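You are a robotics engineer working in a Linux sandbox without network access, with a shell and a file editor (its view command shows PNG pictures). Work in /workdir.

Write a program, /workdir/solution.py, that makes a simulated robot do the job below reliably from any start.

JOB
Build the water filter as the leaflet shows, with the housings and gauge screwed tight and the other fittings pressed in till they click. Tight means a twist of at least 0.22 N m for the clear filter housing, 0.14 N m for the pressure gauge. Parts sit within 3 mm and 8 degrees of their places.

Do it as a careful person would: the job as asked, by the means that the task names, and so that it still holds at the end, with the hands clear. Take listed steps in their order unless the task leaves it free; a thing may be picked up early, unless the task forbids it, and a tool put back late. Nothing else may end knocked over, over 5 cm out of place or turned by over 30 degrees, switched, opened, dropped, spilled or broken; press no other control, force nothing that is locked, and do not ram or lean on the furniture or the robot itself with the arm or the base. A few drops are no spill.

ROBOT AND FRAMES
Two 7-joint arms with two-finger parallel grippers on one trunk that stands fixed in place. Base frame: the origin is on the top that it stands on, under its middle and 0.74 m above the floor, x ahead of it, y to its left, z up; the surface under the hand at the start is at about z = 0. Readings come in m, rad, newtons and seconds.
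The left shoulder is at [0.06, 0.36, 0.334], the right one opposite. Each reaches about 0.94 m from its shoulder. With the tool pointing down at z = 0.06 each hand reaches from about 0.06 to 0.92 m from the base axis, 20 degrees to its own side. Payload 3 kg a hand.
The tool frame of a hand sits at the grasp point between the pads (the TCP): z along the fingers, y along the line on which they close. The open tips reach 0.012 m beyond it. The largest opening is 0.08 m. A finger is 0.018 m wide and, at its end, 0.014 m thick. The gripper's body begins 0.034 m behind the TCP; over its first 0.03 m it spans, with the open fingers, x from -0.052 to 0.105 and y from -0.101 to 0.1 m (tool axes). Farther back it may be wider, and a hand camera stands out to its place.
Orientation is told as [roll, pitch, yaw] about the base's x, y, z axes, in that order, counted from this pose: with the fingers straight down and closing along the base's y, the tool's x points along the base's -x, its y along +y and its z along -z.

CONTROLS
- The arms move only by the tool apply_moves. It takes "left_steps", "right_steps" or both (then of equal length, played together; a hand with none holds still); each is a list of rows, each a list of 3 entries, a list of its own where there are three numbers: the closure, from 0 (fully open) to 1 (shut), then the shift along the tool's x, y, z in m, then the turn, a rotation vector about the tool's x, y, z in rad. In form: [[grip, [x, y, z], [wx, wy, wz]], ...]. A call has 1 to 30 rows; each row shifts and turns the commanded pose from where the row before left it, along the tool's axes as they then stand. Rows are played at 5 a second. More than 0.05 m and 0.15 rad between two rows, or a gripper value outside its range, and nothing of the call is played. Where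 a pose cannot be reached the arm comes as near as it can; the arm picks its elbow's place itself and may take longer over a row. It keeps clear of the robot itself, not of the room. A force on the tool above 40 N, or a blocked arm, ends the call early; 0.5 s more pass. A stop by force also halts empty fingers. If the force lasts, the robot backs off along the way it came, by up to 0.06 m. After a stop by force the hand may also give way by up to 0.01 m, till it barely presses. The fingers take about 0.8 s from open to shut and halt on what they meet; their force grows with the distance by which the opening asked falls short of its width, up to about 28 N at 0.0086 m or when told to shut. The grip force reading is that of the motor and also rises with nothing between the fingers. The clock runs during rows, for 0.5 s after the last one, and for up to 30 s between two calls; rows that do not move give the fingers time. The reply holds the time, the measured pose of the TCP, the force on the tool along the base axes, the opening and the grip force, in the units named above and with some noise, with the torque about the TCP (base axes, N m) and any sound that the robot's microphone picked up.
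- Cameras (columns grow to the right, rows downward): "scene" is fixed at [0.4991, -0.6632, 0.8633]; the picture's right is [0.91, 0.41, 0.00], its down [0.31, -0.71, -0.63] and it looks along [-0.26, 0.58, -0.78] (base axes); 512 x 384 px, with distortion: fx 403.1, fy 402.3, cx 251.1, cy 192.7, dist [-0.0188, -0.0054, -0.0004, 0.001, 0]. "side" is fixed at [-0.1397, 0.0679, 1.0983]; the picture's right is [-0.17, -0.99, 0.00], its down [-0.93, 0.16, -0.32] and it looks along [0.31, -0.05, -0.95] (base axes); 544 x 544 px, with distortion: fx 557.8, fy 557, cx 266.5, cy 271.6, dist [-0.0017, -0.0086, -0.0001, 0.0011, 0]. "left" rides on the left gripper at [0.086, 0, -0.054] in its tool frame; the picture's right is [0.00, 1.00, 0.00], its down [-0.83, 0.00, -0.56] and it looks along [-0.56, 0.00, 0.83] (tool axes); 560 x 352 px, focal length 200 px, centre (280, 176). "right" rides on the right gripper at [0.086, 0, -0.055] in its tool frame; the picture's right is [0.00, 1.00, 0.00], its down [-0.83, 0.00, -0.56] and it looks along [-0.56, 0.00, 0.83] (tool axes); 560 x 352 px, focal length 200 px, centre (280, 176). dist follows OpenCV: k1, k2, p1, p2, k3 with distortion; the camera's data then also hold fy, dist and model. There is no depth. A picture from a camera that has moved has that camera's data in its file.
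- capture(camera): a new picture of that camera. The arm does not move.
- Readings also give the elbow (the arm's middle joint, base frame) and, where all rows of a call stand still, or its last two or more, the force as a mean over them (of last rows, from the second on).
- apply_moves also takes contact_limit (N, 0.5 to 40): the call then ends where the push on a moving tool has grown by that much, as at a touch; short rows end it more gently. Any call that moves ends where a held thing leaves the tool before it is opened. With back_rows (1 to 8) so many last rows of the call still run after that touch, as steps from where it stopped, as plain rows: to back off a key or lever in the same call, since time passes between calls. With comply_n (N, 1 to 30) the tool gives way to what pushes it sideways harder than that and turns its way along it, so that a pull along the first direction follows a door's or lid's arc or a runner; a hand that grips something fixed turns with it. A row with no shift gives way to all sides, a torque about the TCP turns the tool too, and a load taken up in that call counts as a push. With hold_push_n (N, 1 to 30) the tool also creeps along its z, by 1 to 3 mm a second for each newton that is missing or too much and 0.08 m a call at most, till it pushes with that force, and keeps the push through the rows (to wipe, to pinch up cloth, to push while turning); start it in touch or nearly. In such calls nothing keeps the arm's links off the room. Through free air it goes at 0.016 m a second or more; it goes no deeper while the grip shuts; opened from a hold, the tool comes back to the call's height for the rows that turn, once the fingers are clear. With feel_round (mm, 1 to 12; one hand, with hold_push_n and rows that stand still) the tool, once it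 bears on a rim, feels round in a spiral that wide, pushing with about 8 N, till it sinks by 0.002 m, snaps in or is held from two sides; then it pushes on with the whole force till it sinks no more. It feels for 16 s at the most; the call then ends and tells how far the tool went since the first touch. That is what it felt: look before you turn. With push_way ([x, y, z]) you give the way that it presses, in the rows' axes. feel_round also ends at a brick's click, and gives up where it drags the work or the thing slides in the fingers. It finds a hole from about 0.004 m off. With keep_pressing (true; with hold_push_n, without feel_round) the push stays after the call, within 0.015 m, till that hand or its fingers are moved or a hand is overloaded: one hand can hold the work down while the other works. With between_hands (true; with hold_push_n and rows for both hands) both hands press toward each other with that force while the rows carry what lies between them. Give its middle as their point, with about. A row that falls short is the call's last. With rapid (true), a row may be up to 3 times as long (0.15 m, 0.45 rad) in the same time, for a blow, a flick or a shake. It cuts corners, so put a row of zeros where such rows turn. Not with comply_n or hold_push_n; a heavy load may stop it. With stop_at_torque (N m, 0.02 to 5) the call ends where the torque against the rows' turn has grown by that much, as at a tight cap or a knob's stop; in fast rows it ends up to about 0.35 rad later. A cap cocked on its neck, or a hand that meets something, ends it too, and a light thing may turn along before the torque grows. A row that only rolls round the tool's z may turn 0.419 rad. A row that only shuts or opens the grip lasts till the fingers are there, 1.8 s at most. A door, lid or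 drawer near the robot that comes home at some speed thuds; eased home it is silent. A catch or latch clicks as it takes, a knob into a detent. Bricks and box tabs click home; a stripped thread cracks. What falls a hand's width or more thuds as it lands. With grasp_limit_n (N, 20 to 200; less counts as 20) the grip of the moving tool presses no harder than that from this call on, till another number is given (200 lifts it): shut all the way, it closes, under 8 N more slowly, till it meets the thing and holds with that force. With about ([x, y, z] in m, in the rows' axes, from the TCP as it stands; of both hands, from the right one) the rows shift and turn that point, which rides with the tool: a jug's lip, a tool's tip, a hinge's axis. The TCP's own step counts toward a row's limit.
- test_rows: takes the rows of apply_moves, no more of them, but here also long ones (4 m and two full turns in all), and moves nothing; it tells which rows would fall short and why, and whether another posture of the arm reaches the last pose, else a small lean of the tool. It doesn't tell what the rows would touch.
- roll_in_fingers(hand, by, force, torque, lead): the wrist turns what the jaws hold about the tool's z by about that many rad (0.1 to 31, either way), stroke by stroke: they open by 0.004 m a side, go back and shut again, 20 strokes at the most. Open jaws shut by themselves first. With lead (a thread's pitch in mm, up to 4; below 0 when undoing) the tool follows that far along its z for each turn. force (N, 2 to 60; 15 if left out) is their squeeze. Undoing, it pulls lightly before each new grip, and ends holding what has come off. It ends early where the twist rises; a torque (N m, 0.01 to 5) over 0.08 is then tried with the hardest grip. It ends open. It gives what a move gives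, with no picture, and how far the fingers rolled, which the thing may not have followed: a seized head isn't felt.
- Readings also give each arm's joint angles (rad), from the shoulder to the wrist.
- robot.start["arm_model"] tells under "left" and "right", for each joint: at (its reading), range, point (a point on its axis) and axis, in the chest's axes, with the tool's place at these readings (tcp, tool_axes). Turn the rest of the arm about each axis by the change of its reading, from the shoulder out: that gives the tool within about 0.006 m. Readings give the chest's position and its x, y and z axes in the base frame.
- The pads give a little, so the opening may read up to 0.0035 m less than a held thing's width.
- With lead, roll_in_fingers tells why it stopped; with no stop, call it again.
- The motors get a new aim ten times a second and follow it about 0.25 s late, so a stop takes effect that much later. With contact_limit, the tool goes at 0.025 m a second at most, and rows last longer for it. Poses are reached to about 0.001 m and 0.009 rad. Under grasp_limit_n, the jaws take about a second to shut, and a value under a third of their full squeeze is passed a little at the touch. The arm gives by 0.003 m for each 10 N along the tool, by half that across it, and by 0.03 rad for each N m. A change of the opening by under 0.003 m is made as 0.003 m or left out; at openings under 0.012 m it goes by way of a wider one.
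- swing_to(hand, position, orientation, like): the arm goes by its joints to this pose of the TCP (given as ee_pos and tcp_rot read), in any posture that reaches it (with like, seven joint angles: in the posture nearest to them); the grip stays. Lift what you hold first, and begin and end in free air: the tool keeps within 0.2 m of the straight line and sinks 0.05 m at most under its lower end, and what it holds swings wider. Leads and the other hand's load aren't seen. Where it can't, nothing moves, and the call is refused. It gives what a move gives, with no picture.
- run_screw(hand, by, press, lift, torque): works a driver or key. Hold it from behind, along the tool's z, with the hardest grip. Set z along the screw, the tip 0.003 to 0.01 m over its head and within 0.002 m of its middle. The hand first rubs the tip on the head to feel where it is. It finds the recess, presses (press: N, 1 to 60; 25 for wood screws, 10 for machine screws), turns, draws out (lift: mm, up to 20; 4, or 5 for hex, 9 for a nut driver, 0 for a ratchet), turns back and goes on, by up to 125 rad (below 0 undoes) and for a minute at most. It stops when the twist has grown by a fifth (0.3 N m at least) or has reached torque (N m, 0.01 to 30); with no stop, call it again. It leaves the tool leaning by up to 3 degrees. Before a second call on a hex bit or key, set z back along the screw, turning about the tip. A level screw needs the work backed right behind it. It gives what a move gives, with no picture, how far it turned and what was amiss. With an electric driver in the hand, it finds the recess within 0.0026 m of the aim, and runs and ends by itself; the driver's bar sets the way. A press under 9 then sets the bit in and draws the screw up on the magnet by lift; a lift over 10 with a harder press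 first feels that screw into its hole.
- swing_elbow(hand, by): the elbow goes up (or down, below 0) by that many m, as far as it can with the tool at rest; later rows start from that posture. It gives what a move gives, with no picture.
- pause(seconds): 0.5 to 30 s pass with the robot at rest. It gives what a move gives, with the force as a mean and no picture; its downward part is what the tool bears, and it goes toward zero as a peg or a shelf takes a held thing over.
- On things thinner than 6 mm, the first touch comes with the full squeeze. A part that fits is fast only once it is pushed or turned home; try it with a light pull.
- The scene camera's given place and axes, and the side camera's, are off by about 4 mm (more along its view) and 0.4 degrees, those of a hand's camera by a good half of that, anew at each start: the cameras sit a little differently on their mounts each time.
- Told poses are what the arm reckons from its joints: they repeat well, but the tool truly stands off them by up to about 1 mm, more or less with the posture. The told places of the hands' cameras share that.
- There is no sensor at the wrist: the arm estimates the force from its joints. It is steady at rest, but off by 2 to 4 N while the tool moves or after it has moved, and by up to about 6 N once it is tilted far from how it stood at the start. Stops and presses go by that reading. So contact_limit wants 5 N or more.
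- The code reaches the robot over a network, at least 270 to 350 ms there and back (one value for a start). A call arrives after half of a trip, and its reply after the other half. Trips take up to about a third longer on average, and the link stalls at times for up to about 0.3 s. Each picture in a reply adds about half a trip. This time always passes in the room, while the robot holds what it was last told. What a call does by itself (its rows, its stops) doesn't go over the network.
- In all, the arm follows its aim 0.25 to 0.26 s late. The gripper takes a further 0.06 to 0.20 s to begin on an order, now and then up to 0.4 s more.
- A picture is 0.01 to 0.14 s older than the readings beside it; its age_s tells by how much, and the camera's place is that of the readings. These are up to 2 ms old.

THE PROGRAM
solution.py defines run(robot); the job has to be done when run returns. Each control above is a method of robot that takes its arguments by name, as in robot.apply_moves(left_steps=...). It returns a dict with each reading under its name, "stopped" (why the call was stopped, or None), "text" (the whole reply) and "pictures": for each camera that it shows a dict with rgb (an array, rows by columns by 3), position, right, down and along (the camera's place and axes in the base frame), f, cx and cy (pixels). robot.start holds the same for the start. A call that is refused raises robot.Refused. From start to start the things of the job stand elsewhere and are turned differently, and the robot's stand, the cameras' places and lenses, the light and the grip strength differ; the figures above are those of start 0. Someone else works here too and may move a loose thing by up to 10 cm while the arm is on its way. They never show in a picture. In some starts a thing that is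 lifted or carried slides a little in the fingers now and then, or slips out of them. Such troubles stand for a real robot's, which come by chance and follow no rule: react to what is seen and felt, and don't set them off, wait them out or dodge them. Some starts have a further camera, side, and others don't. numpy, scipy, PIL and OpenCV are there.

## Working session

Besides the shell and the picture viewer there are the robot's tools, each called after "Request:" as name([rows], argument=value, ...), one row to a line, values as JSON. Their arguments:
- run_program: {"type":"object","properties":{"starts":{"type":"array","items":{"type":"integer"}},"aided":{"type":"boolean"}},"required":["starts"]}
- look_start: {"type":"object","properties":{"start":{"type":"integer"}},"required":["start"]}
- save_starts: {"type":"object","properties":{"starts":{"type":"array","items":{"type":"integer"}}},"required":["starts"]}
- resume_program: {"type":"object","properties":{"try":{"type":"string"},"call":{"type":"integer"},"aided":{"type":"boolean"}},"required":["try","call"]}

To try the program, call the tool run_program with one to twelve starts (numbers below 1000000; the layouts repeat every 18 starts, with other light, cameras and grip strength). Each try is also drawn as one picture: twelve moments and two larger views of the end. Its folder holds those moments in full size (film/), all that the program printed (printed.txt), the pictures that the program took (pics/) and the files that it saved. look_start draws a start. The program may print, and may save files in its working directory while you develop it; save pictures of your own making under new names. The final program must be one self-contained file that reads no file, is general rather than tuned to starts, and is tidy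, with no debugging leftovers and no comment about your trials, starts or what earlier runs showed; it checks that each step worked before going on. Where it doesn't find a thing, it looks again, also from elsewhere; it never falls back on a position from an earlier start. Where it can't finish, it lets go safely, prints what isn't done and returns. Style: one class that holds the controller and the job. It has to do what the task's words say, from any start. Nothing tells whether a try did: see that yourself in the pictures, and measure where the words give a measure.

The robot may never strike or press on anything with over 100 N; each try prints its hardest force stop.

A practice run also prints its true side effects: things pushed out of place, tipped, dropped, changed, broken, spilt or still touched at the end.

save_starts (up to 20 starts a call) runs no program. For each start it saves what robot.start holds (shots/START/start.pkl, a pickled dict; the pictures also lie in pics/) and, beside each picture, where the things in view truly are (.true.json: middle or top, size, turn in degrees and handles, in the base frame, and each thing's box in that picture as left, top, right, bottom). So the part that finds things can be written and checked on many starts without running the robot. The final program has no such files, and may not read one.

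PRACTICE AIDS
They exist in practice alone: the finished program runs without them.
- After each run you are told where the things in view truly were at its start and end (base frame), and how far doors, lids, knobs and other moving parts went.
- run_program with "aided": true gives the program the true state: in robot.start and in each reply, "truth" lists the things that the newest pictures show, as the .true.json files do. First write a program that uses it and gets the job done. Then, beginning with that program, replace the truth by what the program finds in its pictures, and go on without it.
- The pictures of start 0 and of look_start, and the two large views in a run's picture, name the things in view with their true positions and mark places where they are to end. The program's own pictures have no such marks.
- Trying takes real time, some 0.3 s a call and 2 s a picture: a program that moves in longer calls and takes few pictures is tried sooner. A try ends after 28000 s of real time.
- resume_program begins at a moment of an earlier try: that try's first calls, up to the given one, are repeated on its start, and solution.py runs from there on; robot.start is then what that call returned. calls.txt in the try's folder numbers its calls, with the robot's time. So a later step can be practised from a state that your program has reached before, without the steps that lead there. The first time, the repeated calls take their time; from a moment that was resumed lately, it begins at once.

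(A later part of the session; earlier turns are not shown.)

View /workdir/view/a.png

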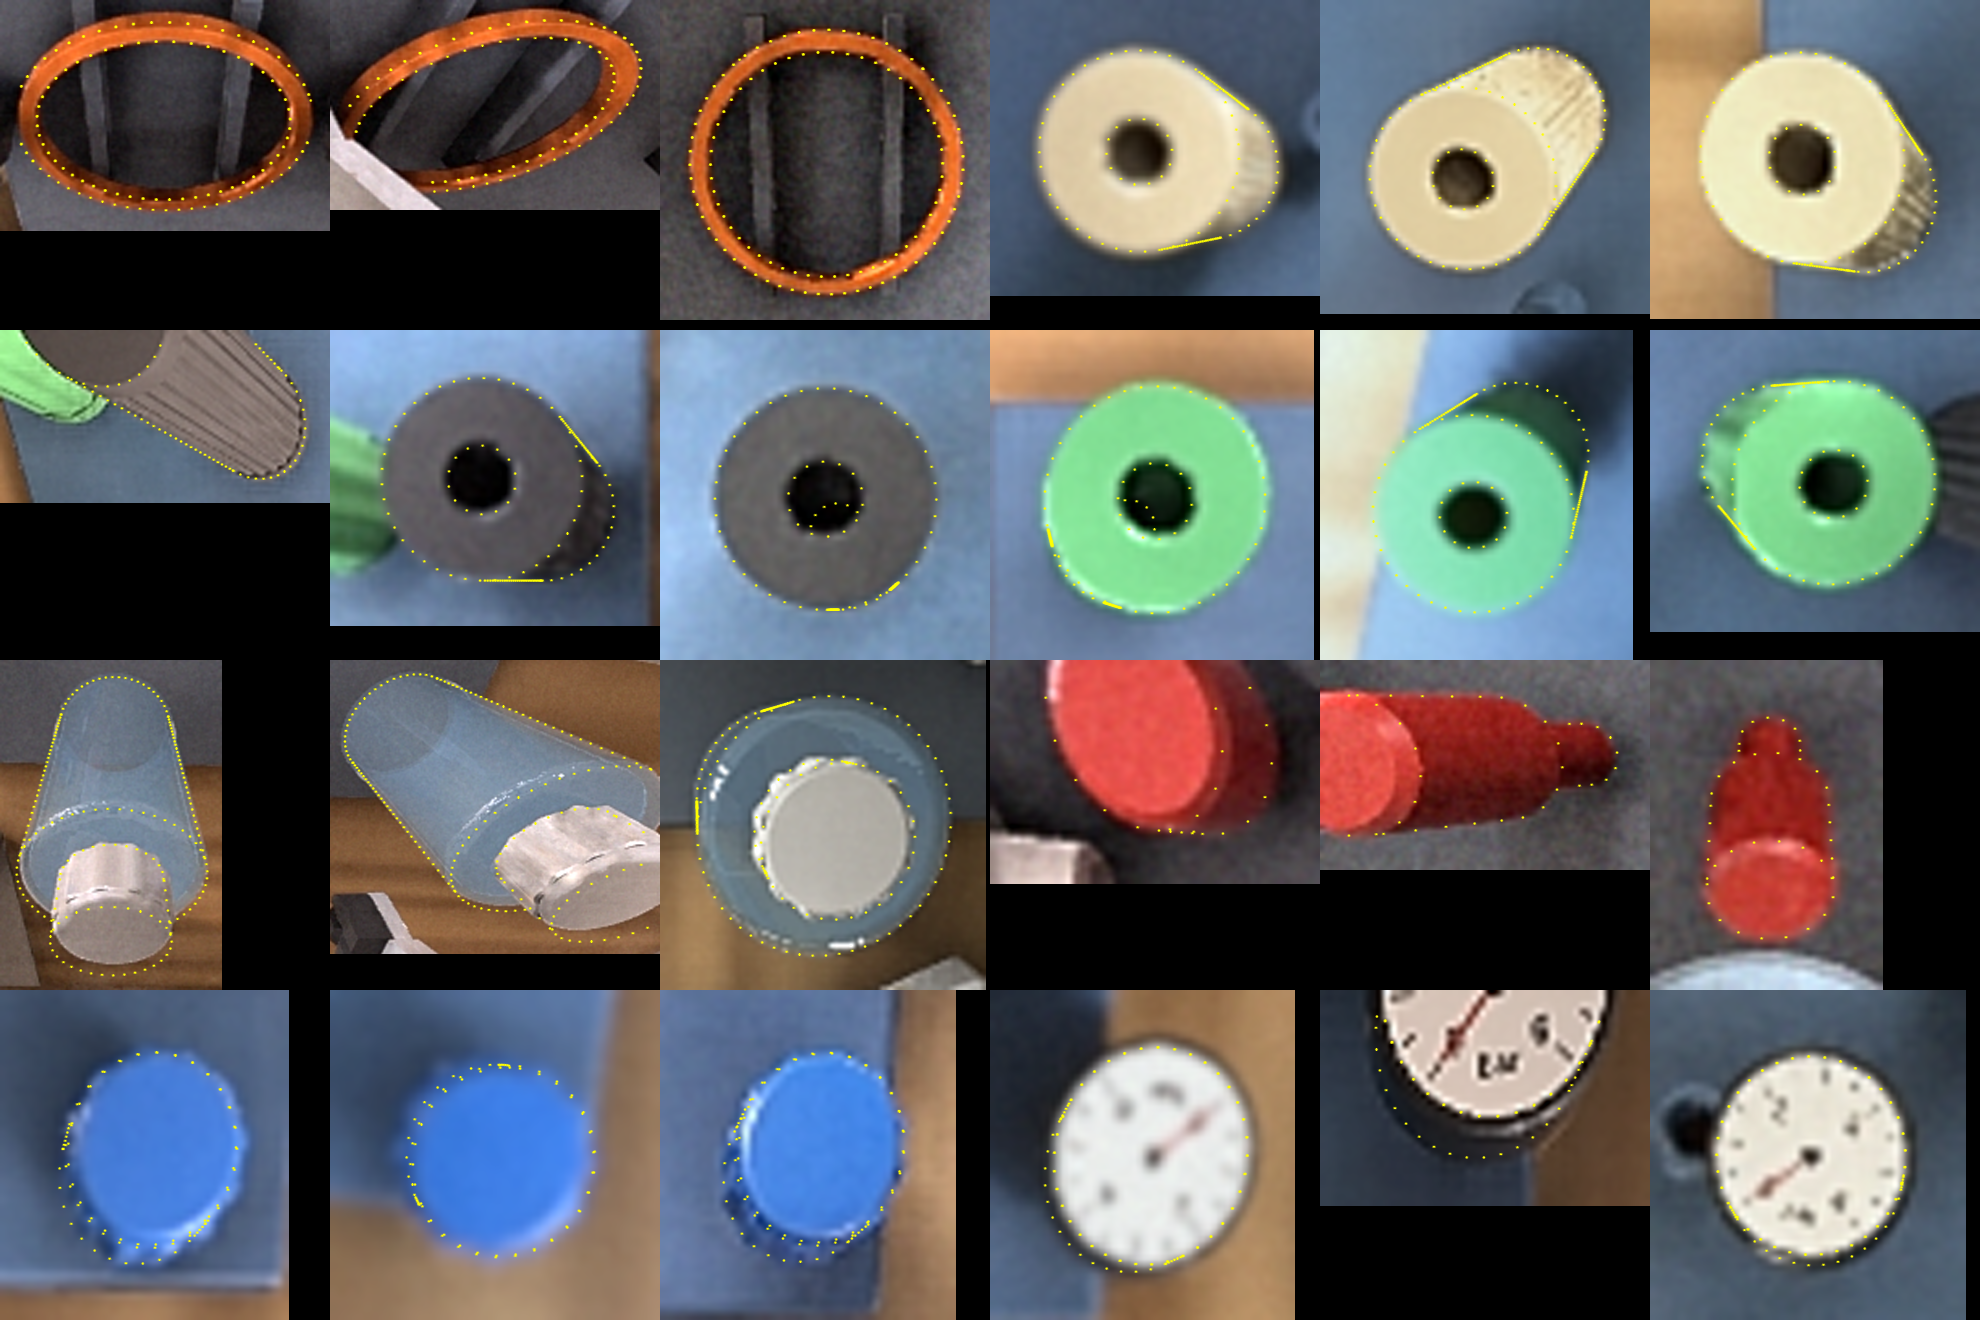

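View /workdir/view/b.png

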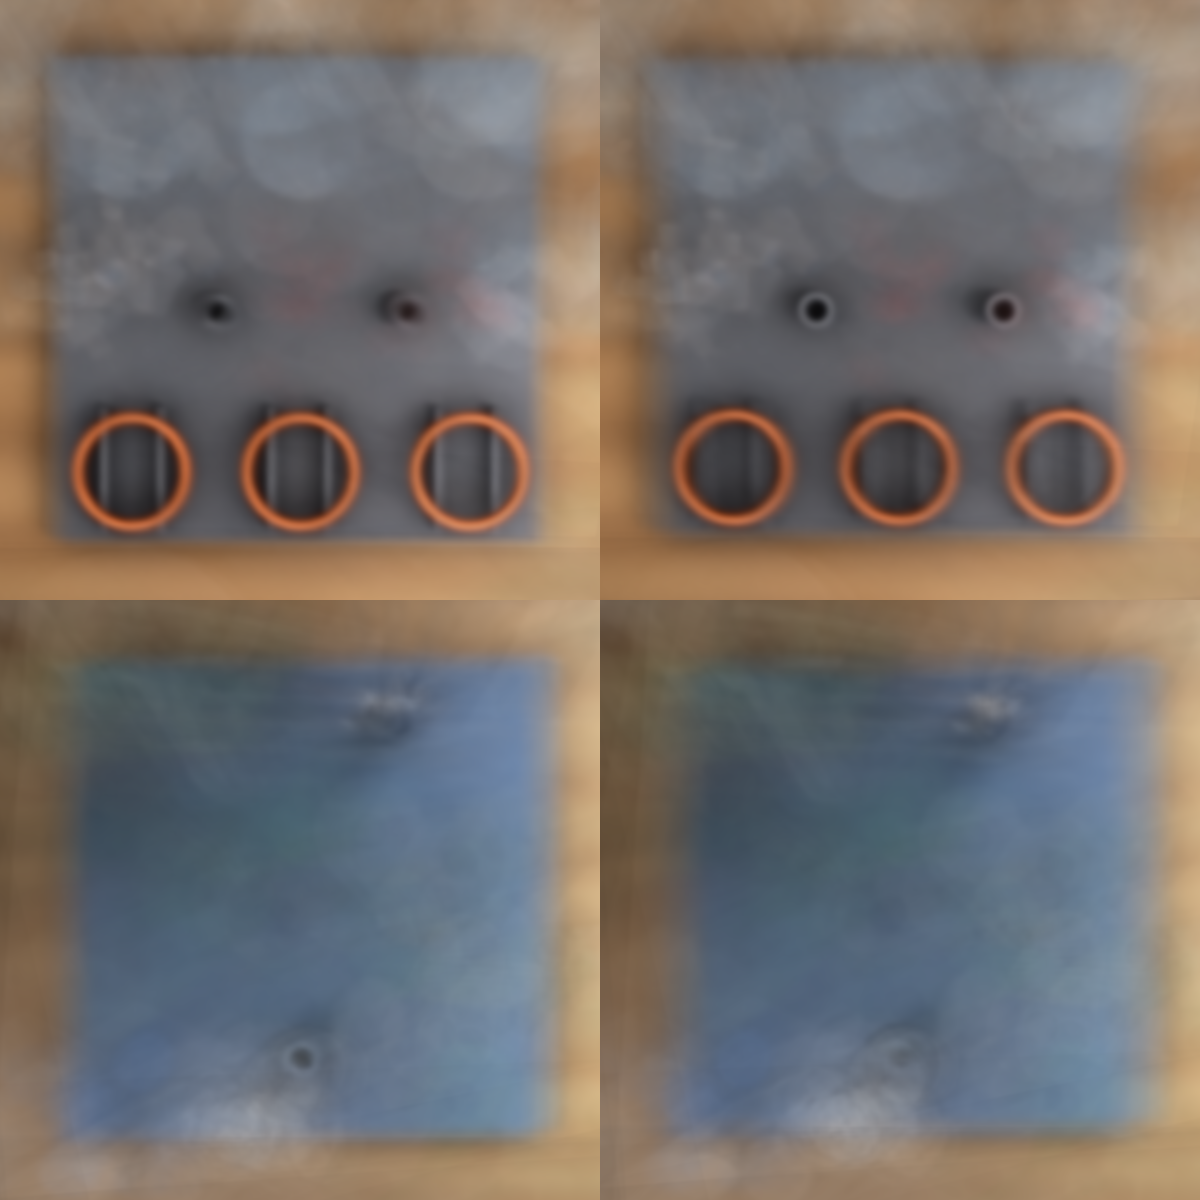

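```bash
cd /workdir && ls . src tools view runs | head -150
```

```text
.:
pics
runs
shots
solution.py
src
start0
tools
view

runs:
002_start3
003_start3
004_start4
005_start0
005_start1
005_start2
005_start3
005_start4
005_start5
005_start6
005_start7
005_start8
006_start10
006_start11
006_start12
006_start13
006_start14
006_start15
006_start16
006_start17
006_start9
007_start7
008_start25
008_start43
008_start61
008_start7
008_start79
009_start0
009_start1
009_start19
009_start25
009_start37
009_start55
009_start7
010_start19
010_start37
010_start55

src:
10_geometry.py
20_models.py
30_vision.py
40_arm.py

tools:
basic.py
data.py
exp.py
lib.py
m_base.py
m_cal.py
m_pad.py
m_parts.py
m_spout.py
measure.py
mont.py
show.py
t.py
truths.py

view:
a.png
b.png
cal.pkl
scene0.png
scene1.png
side0.png
side1.png
truths.txt
```

```bash
cd /workdir && cat src/10_geometry.py src/20_models.py src/30_vision.py src/40_arm.py
```

```text
import math
from types import SimpleNamespace as Record

import cv2
import numpy as np
from scipy.spatial.transform import Rotation

MM = 0.001
DEG = math.pi / 180
X, Y, Z = np.eye(3)
DOWN = np.diag([-1.0, 1.0, -1.0])


# ------------------------------------------------------------------ poses

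def unit(v):
    return np.asarray(v, float) / (np.linalg.norm(v) + 1e-12)


def length(v):
    return float(np.linalg.norm(v))


def wrap(angle):
    return (angle + math.pi) % (2 * math.pi) - math.pi


def turn(vector):
    """The rotation matrix of a rotation vector."""
    return cv2.Rodrigues(np.asarray(vector, float))[0]


def turn_vector(matrix):
    return Rotation.from_matrix(matrix[:3, :3]).as_rotvec()


def turn_onto(a, b):
    """The shortest rotation that takes direction a to direction b."""
    axis = np.cross(a, b)
    if length(axis) < 1e-9:
        axis = 1e-9 * np.cross(a, Y if abs(a[1]) < 0.9 else X)
    return turn(unit(axis) * math.atan2(length(axis), np.dot(a, b)))


def angle_between(a, b):
    return math.atan2(length(np.cross(a, b)), np.dot(a, b))


def level(azimuth):
    return np.array([math.cos(azimuth), math.sin(azimuth), 0.0])


def azimuth_of(v):
    return math.atan2(v[1], v[0])


def frame(place=(0, 0, 0), axes=np.eye(3)):
    pose = np.eye(4)
    pose[:3, :3], pose[:3, 3] = axes, place
    return pose


def inverse(pose):
    return frame(-pose[:3, 3] @ pose[:3, :3], pose[:3, :3].T)


def carry(pose, points):
    """Points given in a frame, told in the frame's parent."""
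    return np.asarray(points) @ pose[:3, :3].T + pose[:3, 3]


def local(pose, points):
    return (np.asarray(points) - pose[:3, 3]) @ pose[:3, :3]


def shifted(pose, by):
    return frame(pose[:3, 3] + by, pose[:3, :3])


def turned(pose, rotation, about):
    return frame(about + rotation @ (pose[:3, 3] - about), rotation @ pose[:3, :3])


def pose_gap(a, b):
    """Distance and angle between two poses."""
    cosine = (np.sum(a[:3, :3] * b[:3, :3]) - 1) / 2
    return length(a[:3, 3] - b[:3, 3]), math.acos(min(1.0, max(-1.0, cosine)))


def between(a, b, step, angle):
    """Evenly spaced poses from a (left out) to b."""
    shift, spin = b[:3, 3] - a[:3, 3], turn_vector(a[:3, :3].T @ b[:3, :3])
    count = max(1, math.ceil(length(shift) / step - 1e-6), math.ceil(length(spin) / angle - 1e-6))
    return [frame(a[:3, 3] + shift * k / count, a[:3, :3] @ turn(spin * k / count)) for k in range(1, count + 1)]


# ----------------------------------------------------------------- shapes

def rod(start, end, radius, colour=None, bore=0.0, rims="SEse"):
    """A cylinder or tube, sizes in mm. A single number stands for a point on the z axis.

    `rims` names the rims that show as edges: the outer Start and End, the inner start and end.
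    """
    start, end = (np.array(p if np.ndim(p) else (0, 0, p), float) * MM for p in (start, end))
    return Record(pose=frame(start, turn_onto(Z, unit(end - start))), height=length(end - start),
                  radius=radius * MM, bore=bore * MM, colour=colour, rims=rims)


def pipe(points, radius, colour):
    return [rod(a, b, radius, colour, rims="") for a, b in zip(points, points[1:])]


def block(low, high, colour=None, within=np.eye(4), edges=True):
    """A box between two corners, in mm."""
    low, high = np.array(low, float) * MM, np.array(high, float) * MM
    return Record(pose=within @ frame((low + high) / 2), half=np.abs(high - low) / 2, colour=colour, edges=edges)


def make_shape(rods=(), blocks=(), step=3 * MM):
    """A union of rods and blocks, with points every `step` along its sharp edges."""
    def spread(span, least=1):
        count = max(least, int(span / step + 0.37))
        return (np.arange(count)[:, None] + 0.5) / count

    points, tangents, side_rod, side_height = [np.zeros((0, 3))], [np.zeros((0, 3))], [], []
    for index, r in enumerate(rods):
        for rim in r.rims:
            radius, height = r.radius if rim in "SE" else r.bore, r.height if rim in "Ee" else 0
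            if radius:
                angles = 2 * math.pi * spread(2 * math.pi * radius, 12)
                points.append(carry(r.pose, radius * (np.cos(angles) * X + np.sin(angles) * Y) + height * Z))
                tangents.append((np.cos(angles) * Y - np.sin(angles) * X) @ r.pose[:3, :3].T)
        heights = r.height * spread(r.height)[:, 0]
        side_rod += [index] * len(heights)
        side_height += list(heights)
    for b in blocks:
        for axis in range(3 * b.edges):
            along, first, second = np.roll(np.eye(3), -axis, 0)
            for corner in (first + second, first - second, second - first, -first - second):
                line = ((2 * spread(2 * b.half[axis]) - 1) * along + corner) * b.half
                points.append(carry(b.pose, line))
                tangents.append(np.tile(b.pose[:3, axis], (len(line), 1)))
    shape = Record(rods=list(rods), blocks=list(blocks), points=np.vstack(points), tangents=np.vstack(tangents),
                   side_rod=np.array(side_rod, int), side_height=np.array(side_height),
                   start=np.array([r.pose[:3, 3] for r in rods]).reshape(-1, 3),
                   axis=np.array([r.pose[:3, 2] for r in rods]).reshape(-1, 3),
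                   height=np.array([r.height for r in rods]), radius=np.array([r.radius for r in rods]),
                   bore=np.array([r.bore for r in rods]))
    ends = np.vstack([shape.start, shape.start + shape.axis * shape.height[:, None]])
    pad = np.tile(shape.radius[:, None] * np.sqrt(np.abs(1 - shape.axis ** 2)), (2, 1))
    extent = np.vstack([shape.points, ends - pad, ends + pad])
    shape.middle = (extent.min(0) + extent.max(0)) / 2
    shape.reach = length(extent.max(0) - shape.middle)
    return shape


def cast(shape, eye, rays, shrink=0.0):
    """For each ray and solid: how many ray lengths from the eye it is first met (inf for a miss)."""
    hits = []
    with np.errstate(all="ignore"):
        if shape.rods:
            offset = eye - shape.start
            rise, lead = rays @ shape.axis.T, np.sum(offset * shape.axis, 1)
            a = np.sum(rays ** 2, 1)[:, None] - rise ** 2 + 1e-18
            b = rays @ offset.T - rise * lead
            base = b * b - a * (np.sum(offset ** 2, 1) - lead ** 2)
            outer = np.sqrt(base + a * (shape.radius - shrink) * np.abs(shape.radius - shrink))
            inner = np.sqrt(base + a * np.where(shape.bore > 0, shape.bore + shrink, 0) ** 2)
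            foot, head = (shrink - lead) / rise, (shape.height - shrink - lead) / rise
            enter = np.maximum((-b - outer) / a, np.minimum(foot, head))
            leave = np.minimum((-b + outer) / a, np.maximum(foot, head))
            enter = np.where(np.abs(enter * a + b) < inner, (inner - b) / a, enter)
            hits.append(np.where((enter < leave) & (leave > 0), enter, np.inf))
        for box in shape.blocks:
            origin, way, half = local(box.pose, eye), rays @ box.pose[:3, :3], box.half - shrink
            near, far = (-half - origin) / way, (half - origin) / way
            enter, leave = np.minimum(near, far).max(1), np.maximum(near, far).min(1)
            hits.append(np.where((enter < leave) & (leave > 0), enter, np.inf)[:, None])
    return np.hstack(hits)


def outline(shape, eye):
    """Points and tangents of a shape's edges and silhouettes from an eye point, and which of them it shows."""
    points, tangents = shape.points, shape.tangents
    if shape.rods:
        offset = eye - shape.start
        offset = offset - shape.axis * np.sum(offset * shape.axis, 1)[:, None]
        distance = np.linalg.norm(offset, axis=1) + 1e-9
        toward = offset / distance[:, None]
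        cosine = np.minimum(1.0, shape.radius / distance)
        front = toward * (shape.radius * cosine * (cosine < 1))[:, None]
        across = np.cross(shape.axis, toward) * (shape.radius * np.sqrt(1 - cosine ** 2))[:, None]
        k = shape.side_rod
        spine = shape.start[k] + shape.axis[k] * shape.side_height[:, None] + front[k]
        points = np.vstack([points, spine + across[k], spine - across[k]])
        tangents = np.vstack([tangents, shape.axis[k], shape.axis[k]])
    return points, tangents, cast(shape, eye, points - eye, 0.15 * MM).min(1) > 1


def clearance(shape, points):
    """Signed distances from points in the shape's frame to it; tubes count as solid."""
    nearest = np.full(len(points), np.inf)
    if shape.rods:
        rise = points @ shape.axis.T - np.sum(shape.start * shape.axis, 1)
        square = np.sum(points ** 2, 1)[:, None] - 2 * points @ shape.start.T + np.sum(shape.start ** 2, 1)
        radial = np.sqrt(np.abs(square - rise ** 2)) - shape.radius
        axial = np.abs(rise - shape.height / 2) - shape.height / 2
        outside = np.hypot(np.maximum(radial, 0), np.maximum(axial, 0))
        nearest = (outside + np.minimum(np.maximum(radial, axial), 0)).min(1)
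    for box in shape.blocks:
        over = np.abs(local(box.pose, points)) - box.half
        outside = np.sqrt(np.sum(np.maximum(over, 0) ** 2, 1))
        nearest = np.minimum(nearest, outside + np.minimum(over.max(1), 0))
    return nearest


def finger_blocks(opening):
    half = opening / 2 / MM
    steps = ((9, 0, 14, -9, 12), (10, 6, 21, -19, -9), (11, 10, 27, -35, -19))
    return [block((-w, side * (half + inner), top), (w, side * (half + outer), tip))
            for side in (-1, 1) for w, inner, outer, top, tip in steps]


PALM = [block((-19, -102, -60), (19, 102, -34))]

DECK = 34
COLLARS = [(-86, 24), (0, 24), (86, 24)]
PORTS = {"elbow": (-120, -44), "gauge": (-60, -44), "stopper": (0, -44), "knob": (60, -44), "spout": (120, -44)}


def base_shape():
    rods = []
    for x, y in COLLARS:
        rods += [rod((x, y, DECK), (x, y, 48.5), 23.9, bore=21.8, rims="S"),
                 rod((x, y, 37), (x, y, 50.7), 22.4, bore=21.8, rims="se"), rod((x, y, 37), (x, y, 56), 6.4)]
    for port, radius, bore, top in (("elbow", 10, 5.1, 47.7), ("gauge", 9, 5.2, 45.5), ("stopper", 9, 4.9, 45.5),
                                    ("knob", 9, 0, 40), ("knob", 3.9, 0, 52.5), ("spout", 11, 6.2, 53.5)):
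        rods.append(rod(PORTS[port] + (DECK,), PORTS[port] + (top,), radius, bore=bore, rims="SEe"))
    for z in (3.5, DECK - 3.5):
        rods += pipe([(141.5 * a, 66.5 * b, z) for a, b in ((1, 1), (-1, 1), (-1, -1), (1, -1), (1, 1))], 3.5, None)
    return make_shape(rods, [block((-145, -70, 3.5), (145, 70, DECK - 3.5), edges=False),
                             block((-141.5, -66.5, 0), (141.5, 66.5, DECK), edges=False)], 4 * MM)


BASE = base_shape()


# --------------------------------------------------------- pictures, edges

def camera_pose(view):
    """Where a picture was taken from: the told pose with the camera's found mounting error."""
    return view.told @ view.mount.error


def project(view, points):
    seen = local(camera_pose(view), points)
    return seen[..., :2] / np.maximum(seen[..., 2:], 1e-3) * view.focal + view.centre


def sample(image, pixels):
    pixels = np.asarray(pixels, np.float32)
    grid = pixels.reshape(len(pixels), -1, 2)
    values = cv2.remap(image, grid, None, cv2.INTER_LINEAR, borderMode=cv2.BORDER_CONSTANT)
    return values.reshape(pixels.shape[:-1] + image.shape[2:])


def in_sight(view, points, screens=()):
    """Which points lie in the picture, not behind the fingers or the given (shape, pose) pairs."""
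    shown = sample(view.free, project(view, points)) > 0.99
    eye = camera_pose(view)[:3, 3]
    for shape, pose in screens:
        rays, to_middle = points[shown] - eye, carry(pose, shape.middle) - eye
        along = np.clip(rays @ to_middle / np.sum(rays ** 2, 1), 0, 1)
        if len(rays) and np.linalg.norm(rays * along[:, None] - to_middle, axis=1).min() < shape.reach:
            shown[shown] = cast(shape, local(pose, eye), rays @ pose[:3, :3], 0.5 * MM).min(1) > 0.985
    return shown


def trace(view, shape, pose, screens=()):
    """The shown outline of a shape: its points, their pixels, and the outline's normals in the picture."""
    points, tangents, shown = outline(shape, local(pose, camera_pose(view)[:3, 3]))
    points, tangents = carry(pose, points[shown]), tangents[shown] @ pose[:3, :3].T
    if len(points):
        shown = in_sight(view, points, screens)
        points, tangents = points[shown], tangents[shown]
    pixels = project(view, points)
    run = project(view, points + 1e-4 * tangents) - pixels
    return points, pixels, run[:, ::-1] * (1, -1) / (np.linalg.norm(run, axis=1, keepdims=True) + 1e-12)


def find_edges(view, pixels, normals, spread):
    """Offsets in pixels to the likeliest edge along each normal, and how clear that edge is (0 to 1)."""
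    steps = np.arange(-math.ceil(5 * spread) - 3, math.ceil(5 * spread) + 4) * 0.5
    line = pixels[:, None] + steps[None, :, None] * normals[:, None]
    slope_x, slope_y = sample(view.slope_x, line), sample(view.slope_y, line)
    nx, ny = normals[:, None, :1], normals[:, None, 1:]
    across = np.linalg.norm(slope_x * nx + slope_y * ny, axis=2)
    along = np.linalg.norm(slope_y * nx - slope_x * ny, axis=2)
    before, here, after = across[:, :-2], across[:, 1:-1], across[:, 2:]
    faint = sample(view.faint, pixels)[:, None]
    clear = here ** 2 / (here ** 2 + faint ** 2 + 4 * along[:, 1:-1] ** 2) * ((here >= before) & (here > after))
    best = np.argmax(clear * here ** 0.3 * np.exp(-0.5 * (steps[1:-1] / spread) ** 2), axis=1)
    pick = np.arange(len(pixels)), best
    shift = 0.25 * (before[pick] - after[pick]) / np.minimum(before[pick] - 2 * here[pick] + after[pick], -1e-9)
    return steps[1:-1][best] + np.clip(shift, -0.25, 0.25), clear[pick]


def pixel_rates(view, points, normals):
    """How far outline points move along their normals, in pixels, for each metre that they are shifted."""
    camera = camera_pose(view)
    seen = local(camera, points)
    depth = seen[:, 2:]
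    rates = np.hstack([normals, -np.sum(normals * seen[:, :2], 1, keepdims=True) / depth]) * view.focal / depth
    return rates @ camera[:3, :3].T


def make_view(picture, mount, tool, opening):
    """A hand camera's picture with its slopes and the mask of what the gripper leaves free."""
    axes = Rotation.from_matrix(np.column_stack([picture[k] for k in ("right", "down", "along")])).as_matrix()
    rgb = np.asarray(picture["rgb"], np.float32)
    smooth = cv2.GaussianBlur(rgb, (0, 0), 0.7)
    view = Record(told=frame(picture["position"], axes), mount=mount, tool=tool, opening=opening, rgb=smooth,
                  focal=picture["f"], centre=np.array([picture["cx"], picture["cy"]]) - 0.5, maps={},
                  slope_x=cv2.Scharr(smooth, -1, 1, 0) / 32, slope_y=cv2.Scharr(smooth, -1, 0, 1) / 32)
    grain = np.percentile(np.linalg.norm(view.slope_x, axis=2), 30)
    view.faint = (2.0 * grain + 0.3 + 0.012 * cv2.GaussianBlur(rgb.mean(2), (0, 0), 3)).astype(np.float32)
    free = np.ones(rgb.shape[:2], np.uint8)
    corners = np.array([(a, b, c) for a in (-1, 1) for b in (-1, 1) for c in (-1, 1)])
    for box in finger_blocks(opening) + PALM:
        pixels = project(view, carry(tool @ box.pose, corners * box.half))
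        cv2.fillConvexPoly(free, cv2.convexHull(np.clip(pixels, -4000, 4000).astype(np.int32)), 0)
    free = cv2.erode(free, np.ones((2 * mount.doubt + 1,) * 2, np.uint8))
    free[:3] = free[-3:] = free[:, :3] = free[:, -3:] = 0
    view.free = free.astype(np.float32)
    return view


# ------------------------------------------------------------- kinematics

def make_chain(model, chest):
    """The fixed steps between an arm's joints, each of which turns about its own z."""
    steps, before = [], inverse(chest)
    for point, axis, at in zip(model["point"], model["axis"], model["at"]):
        joint = frame(point, turn_onto(Z, unit(axis)))
        steps.append(inverse(before) @ joint @ frame(axes=turn(-at * Z)))
        before = joint
    tool = frame(model["tcp"], Rotation.from_matrix(np.transpose(model["tool_axes"])).as_matrix())
    low, high = np.transpose(model["range"])
    return Record(steps=steps, tip=inverse(before) @ tool, low=low, high=high, shoulder=steps[0][:3, 3])


def joint_frames(chain, postures):
    """For each posture, the frames of the seven joints and of the tool."""
    postures = np.atleast_2d(postures)
    spins = np.tile(np.eye(4), postures.shape + (1, 1))
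    spins[..., 0, 0] = spins[..., 1, 1] = np.cos(postures)
    spins[..., 1, 0] = np.sin(postures)
    spins[..., 0, 1] = -spins[..., 1, 0]
    frames = [chain.steps[0] @ spins[:, 0]]
    for k in range(1, 7):
        frames.append(frames[-1] @ chain.steps[k] @ spins[:, k])
    return np.stack(frames + [frames[-1] @ chain.tip], 1)


def jacobians(frames):
    axes = frames[:, :7, :3, 2]
    return np.concatenate([np.cross(axes, frames[:, 7:, :3, 3] - frames[:, :7, :3, 3]), axes], 2).transpose(0, 2, 1)


def pose_errors(poses, goals):
    spin = Rotation.from_matrix(goals[:, :3, :3] @ poses[:, :3, :3].transpose(0, 2, 1)).as_rotvec()
    return np.hstack([goals[:, :3, 3] - poses[:, :3, 3], spin])
```

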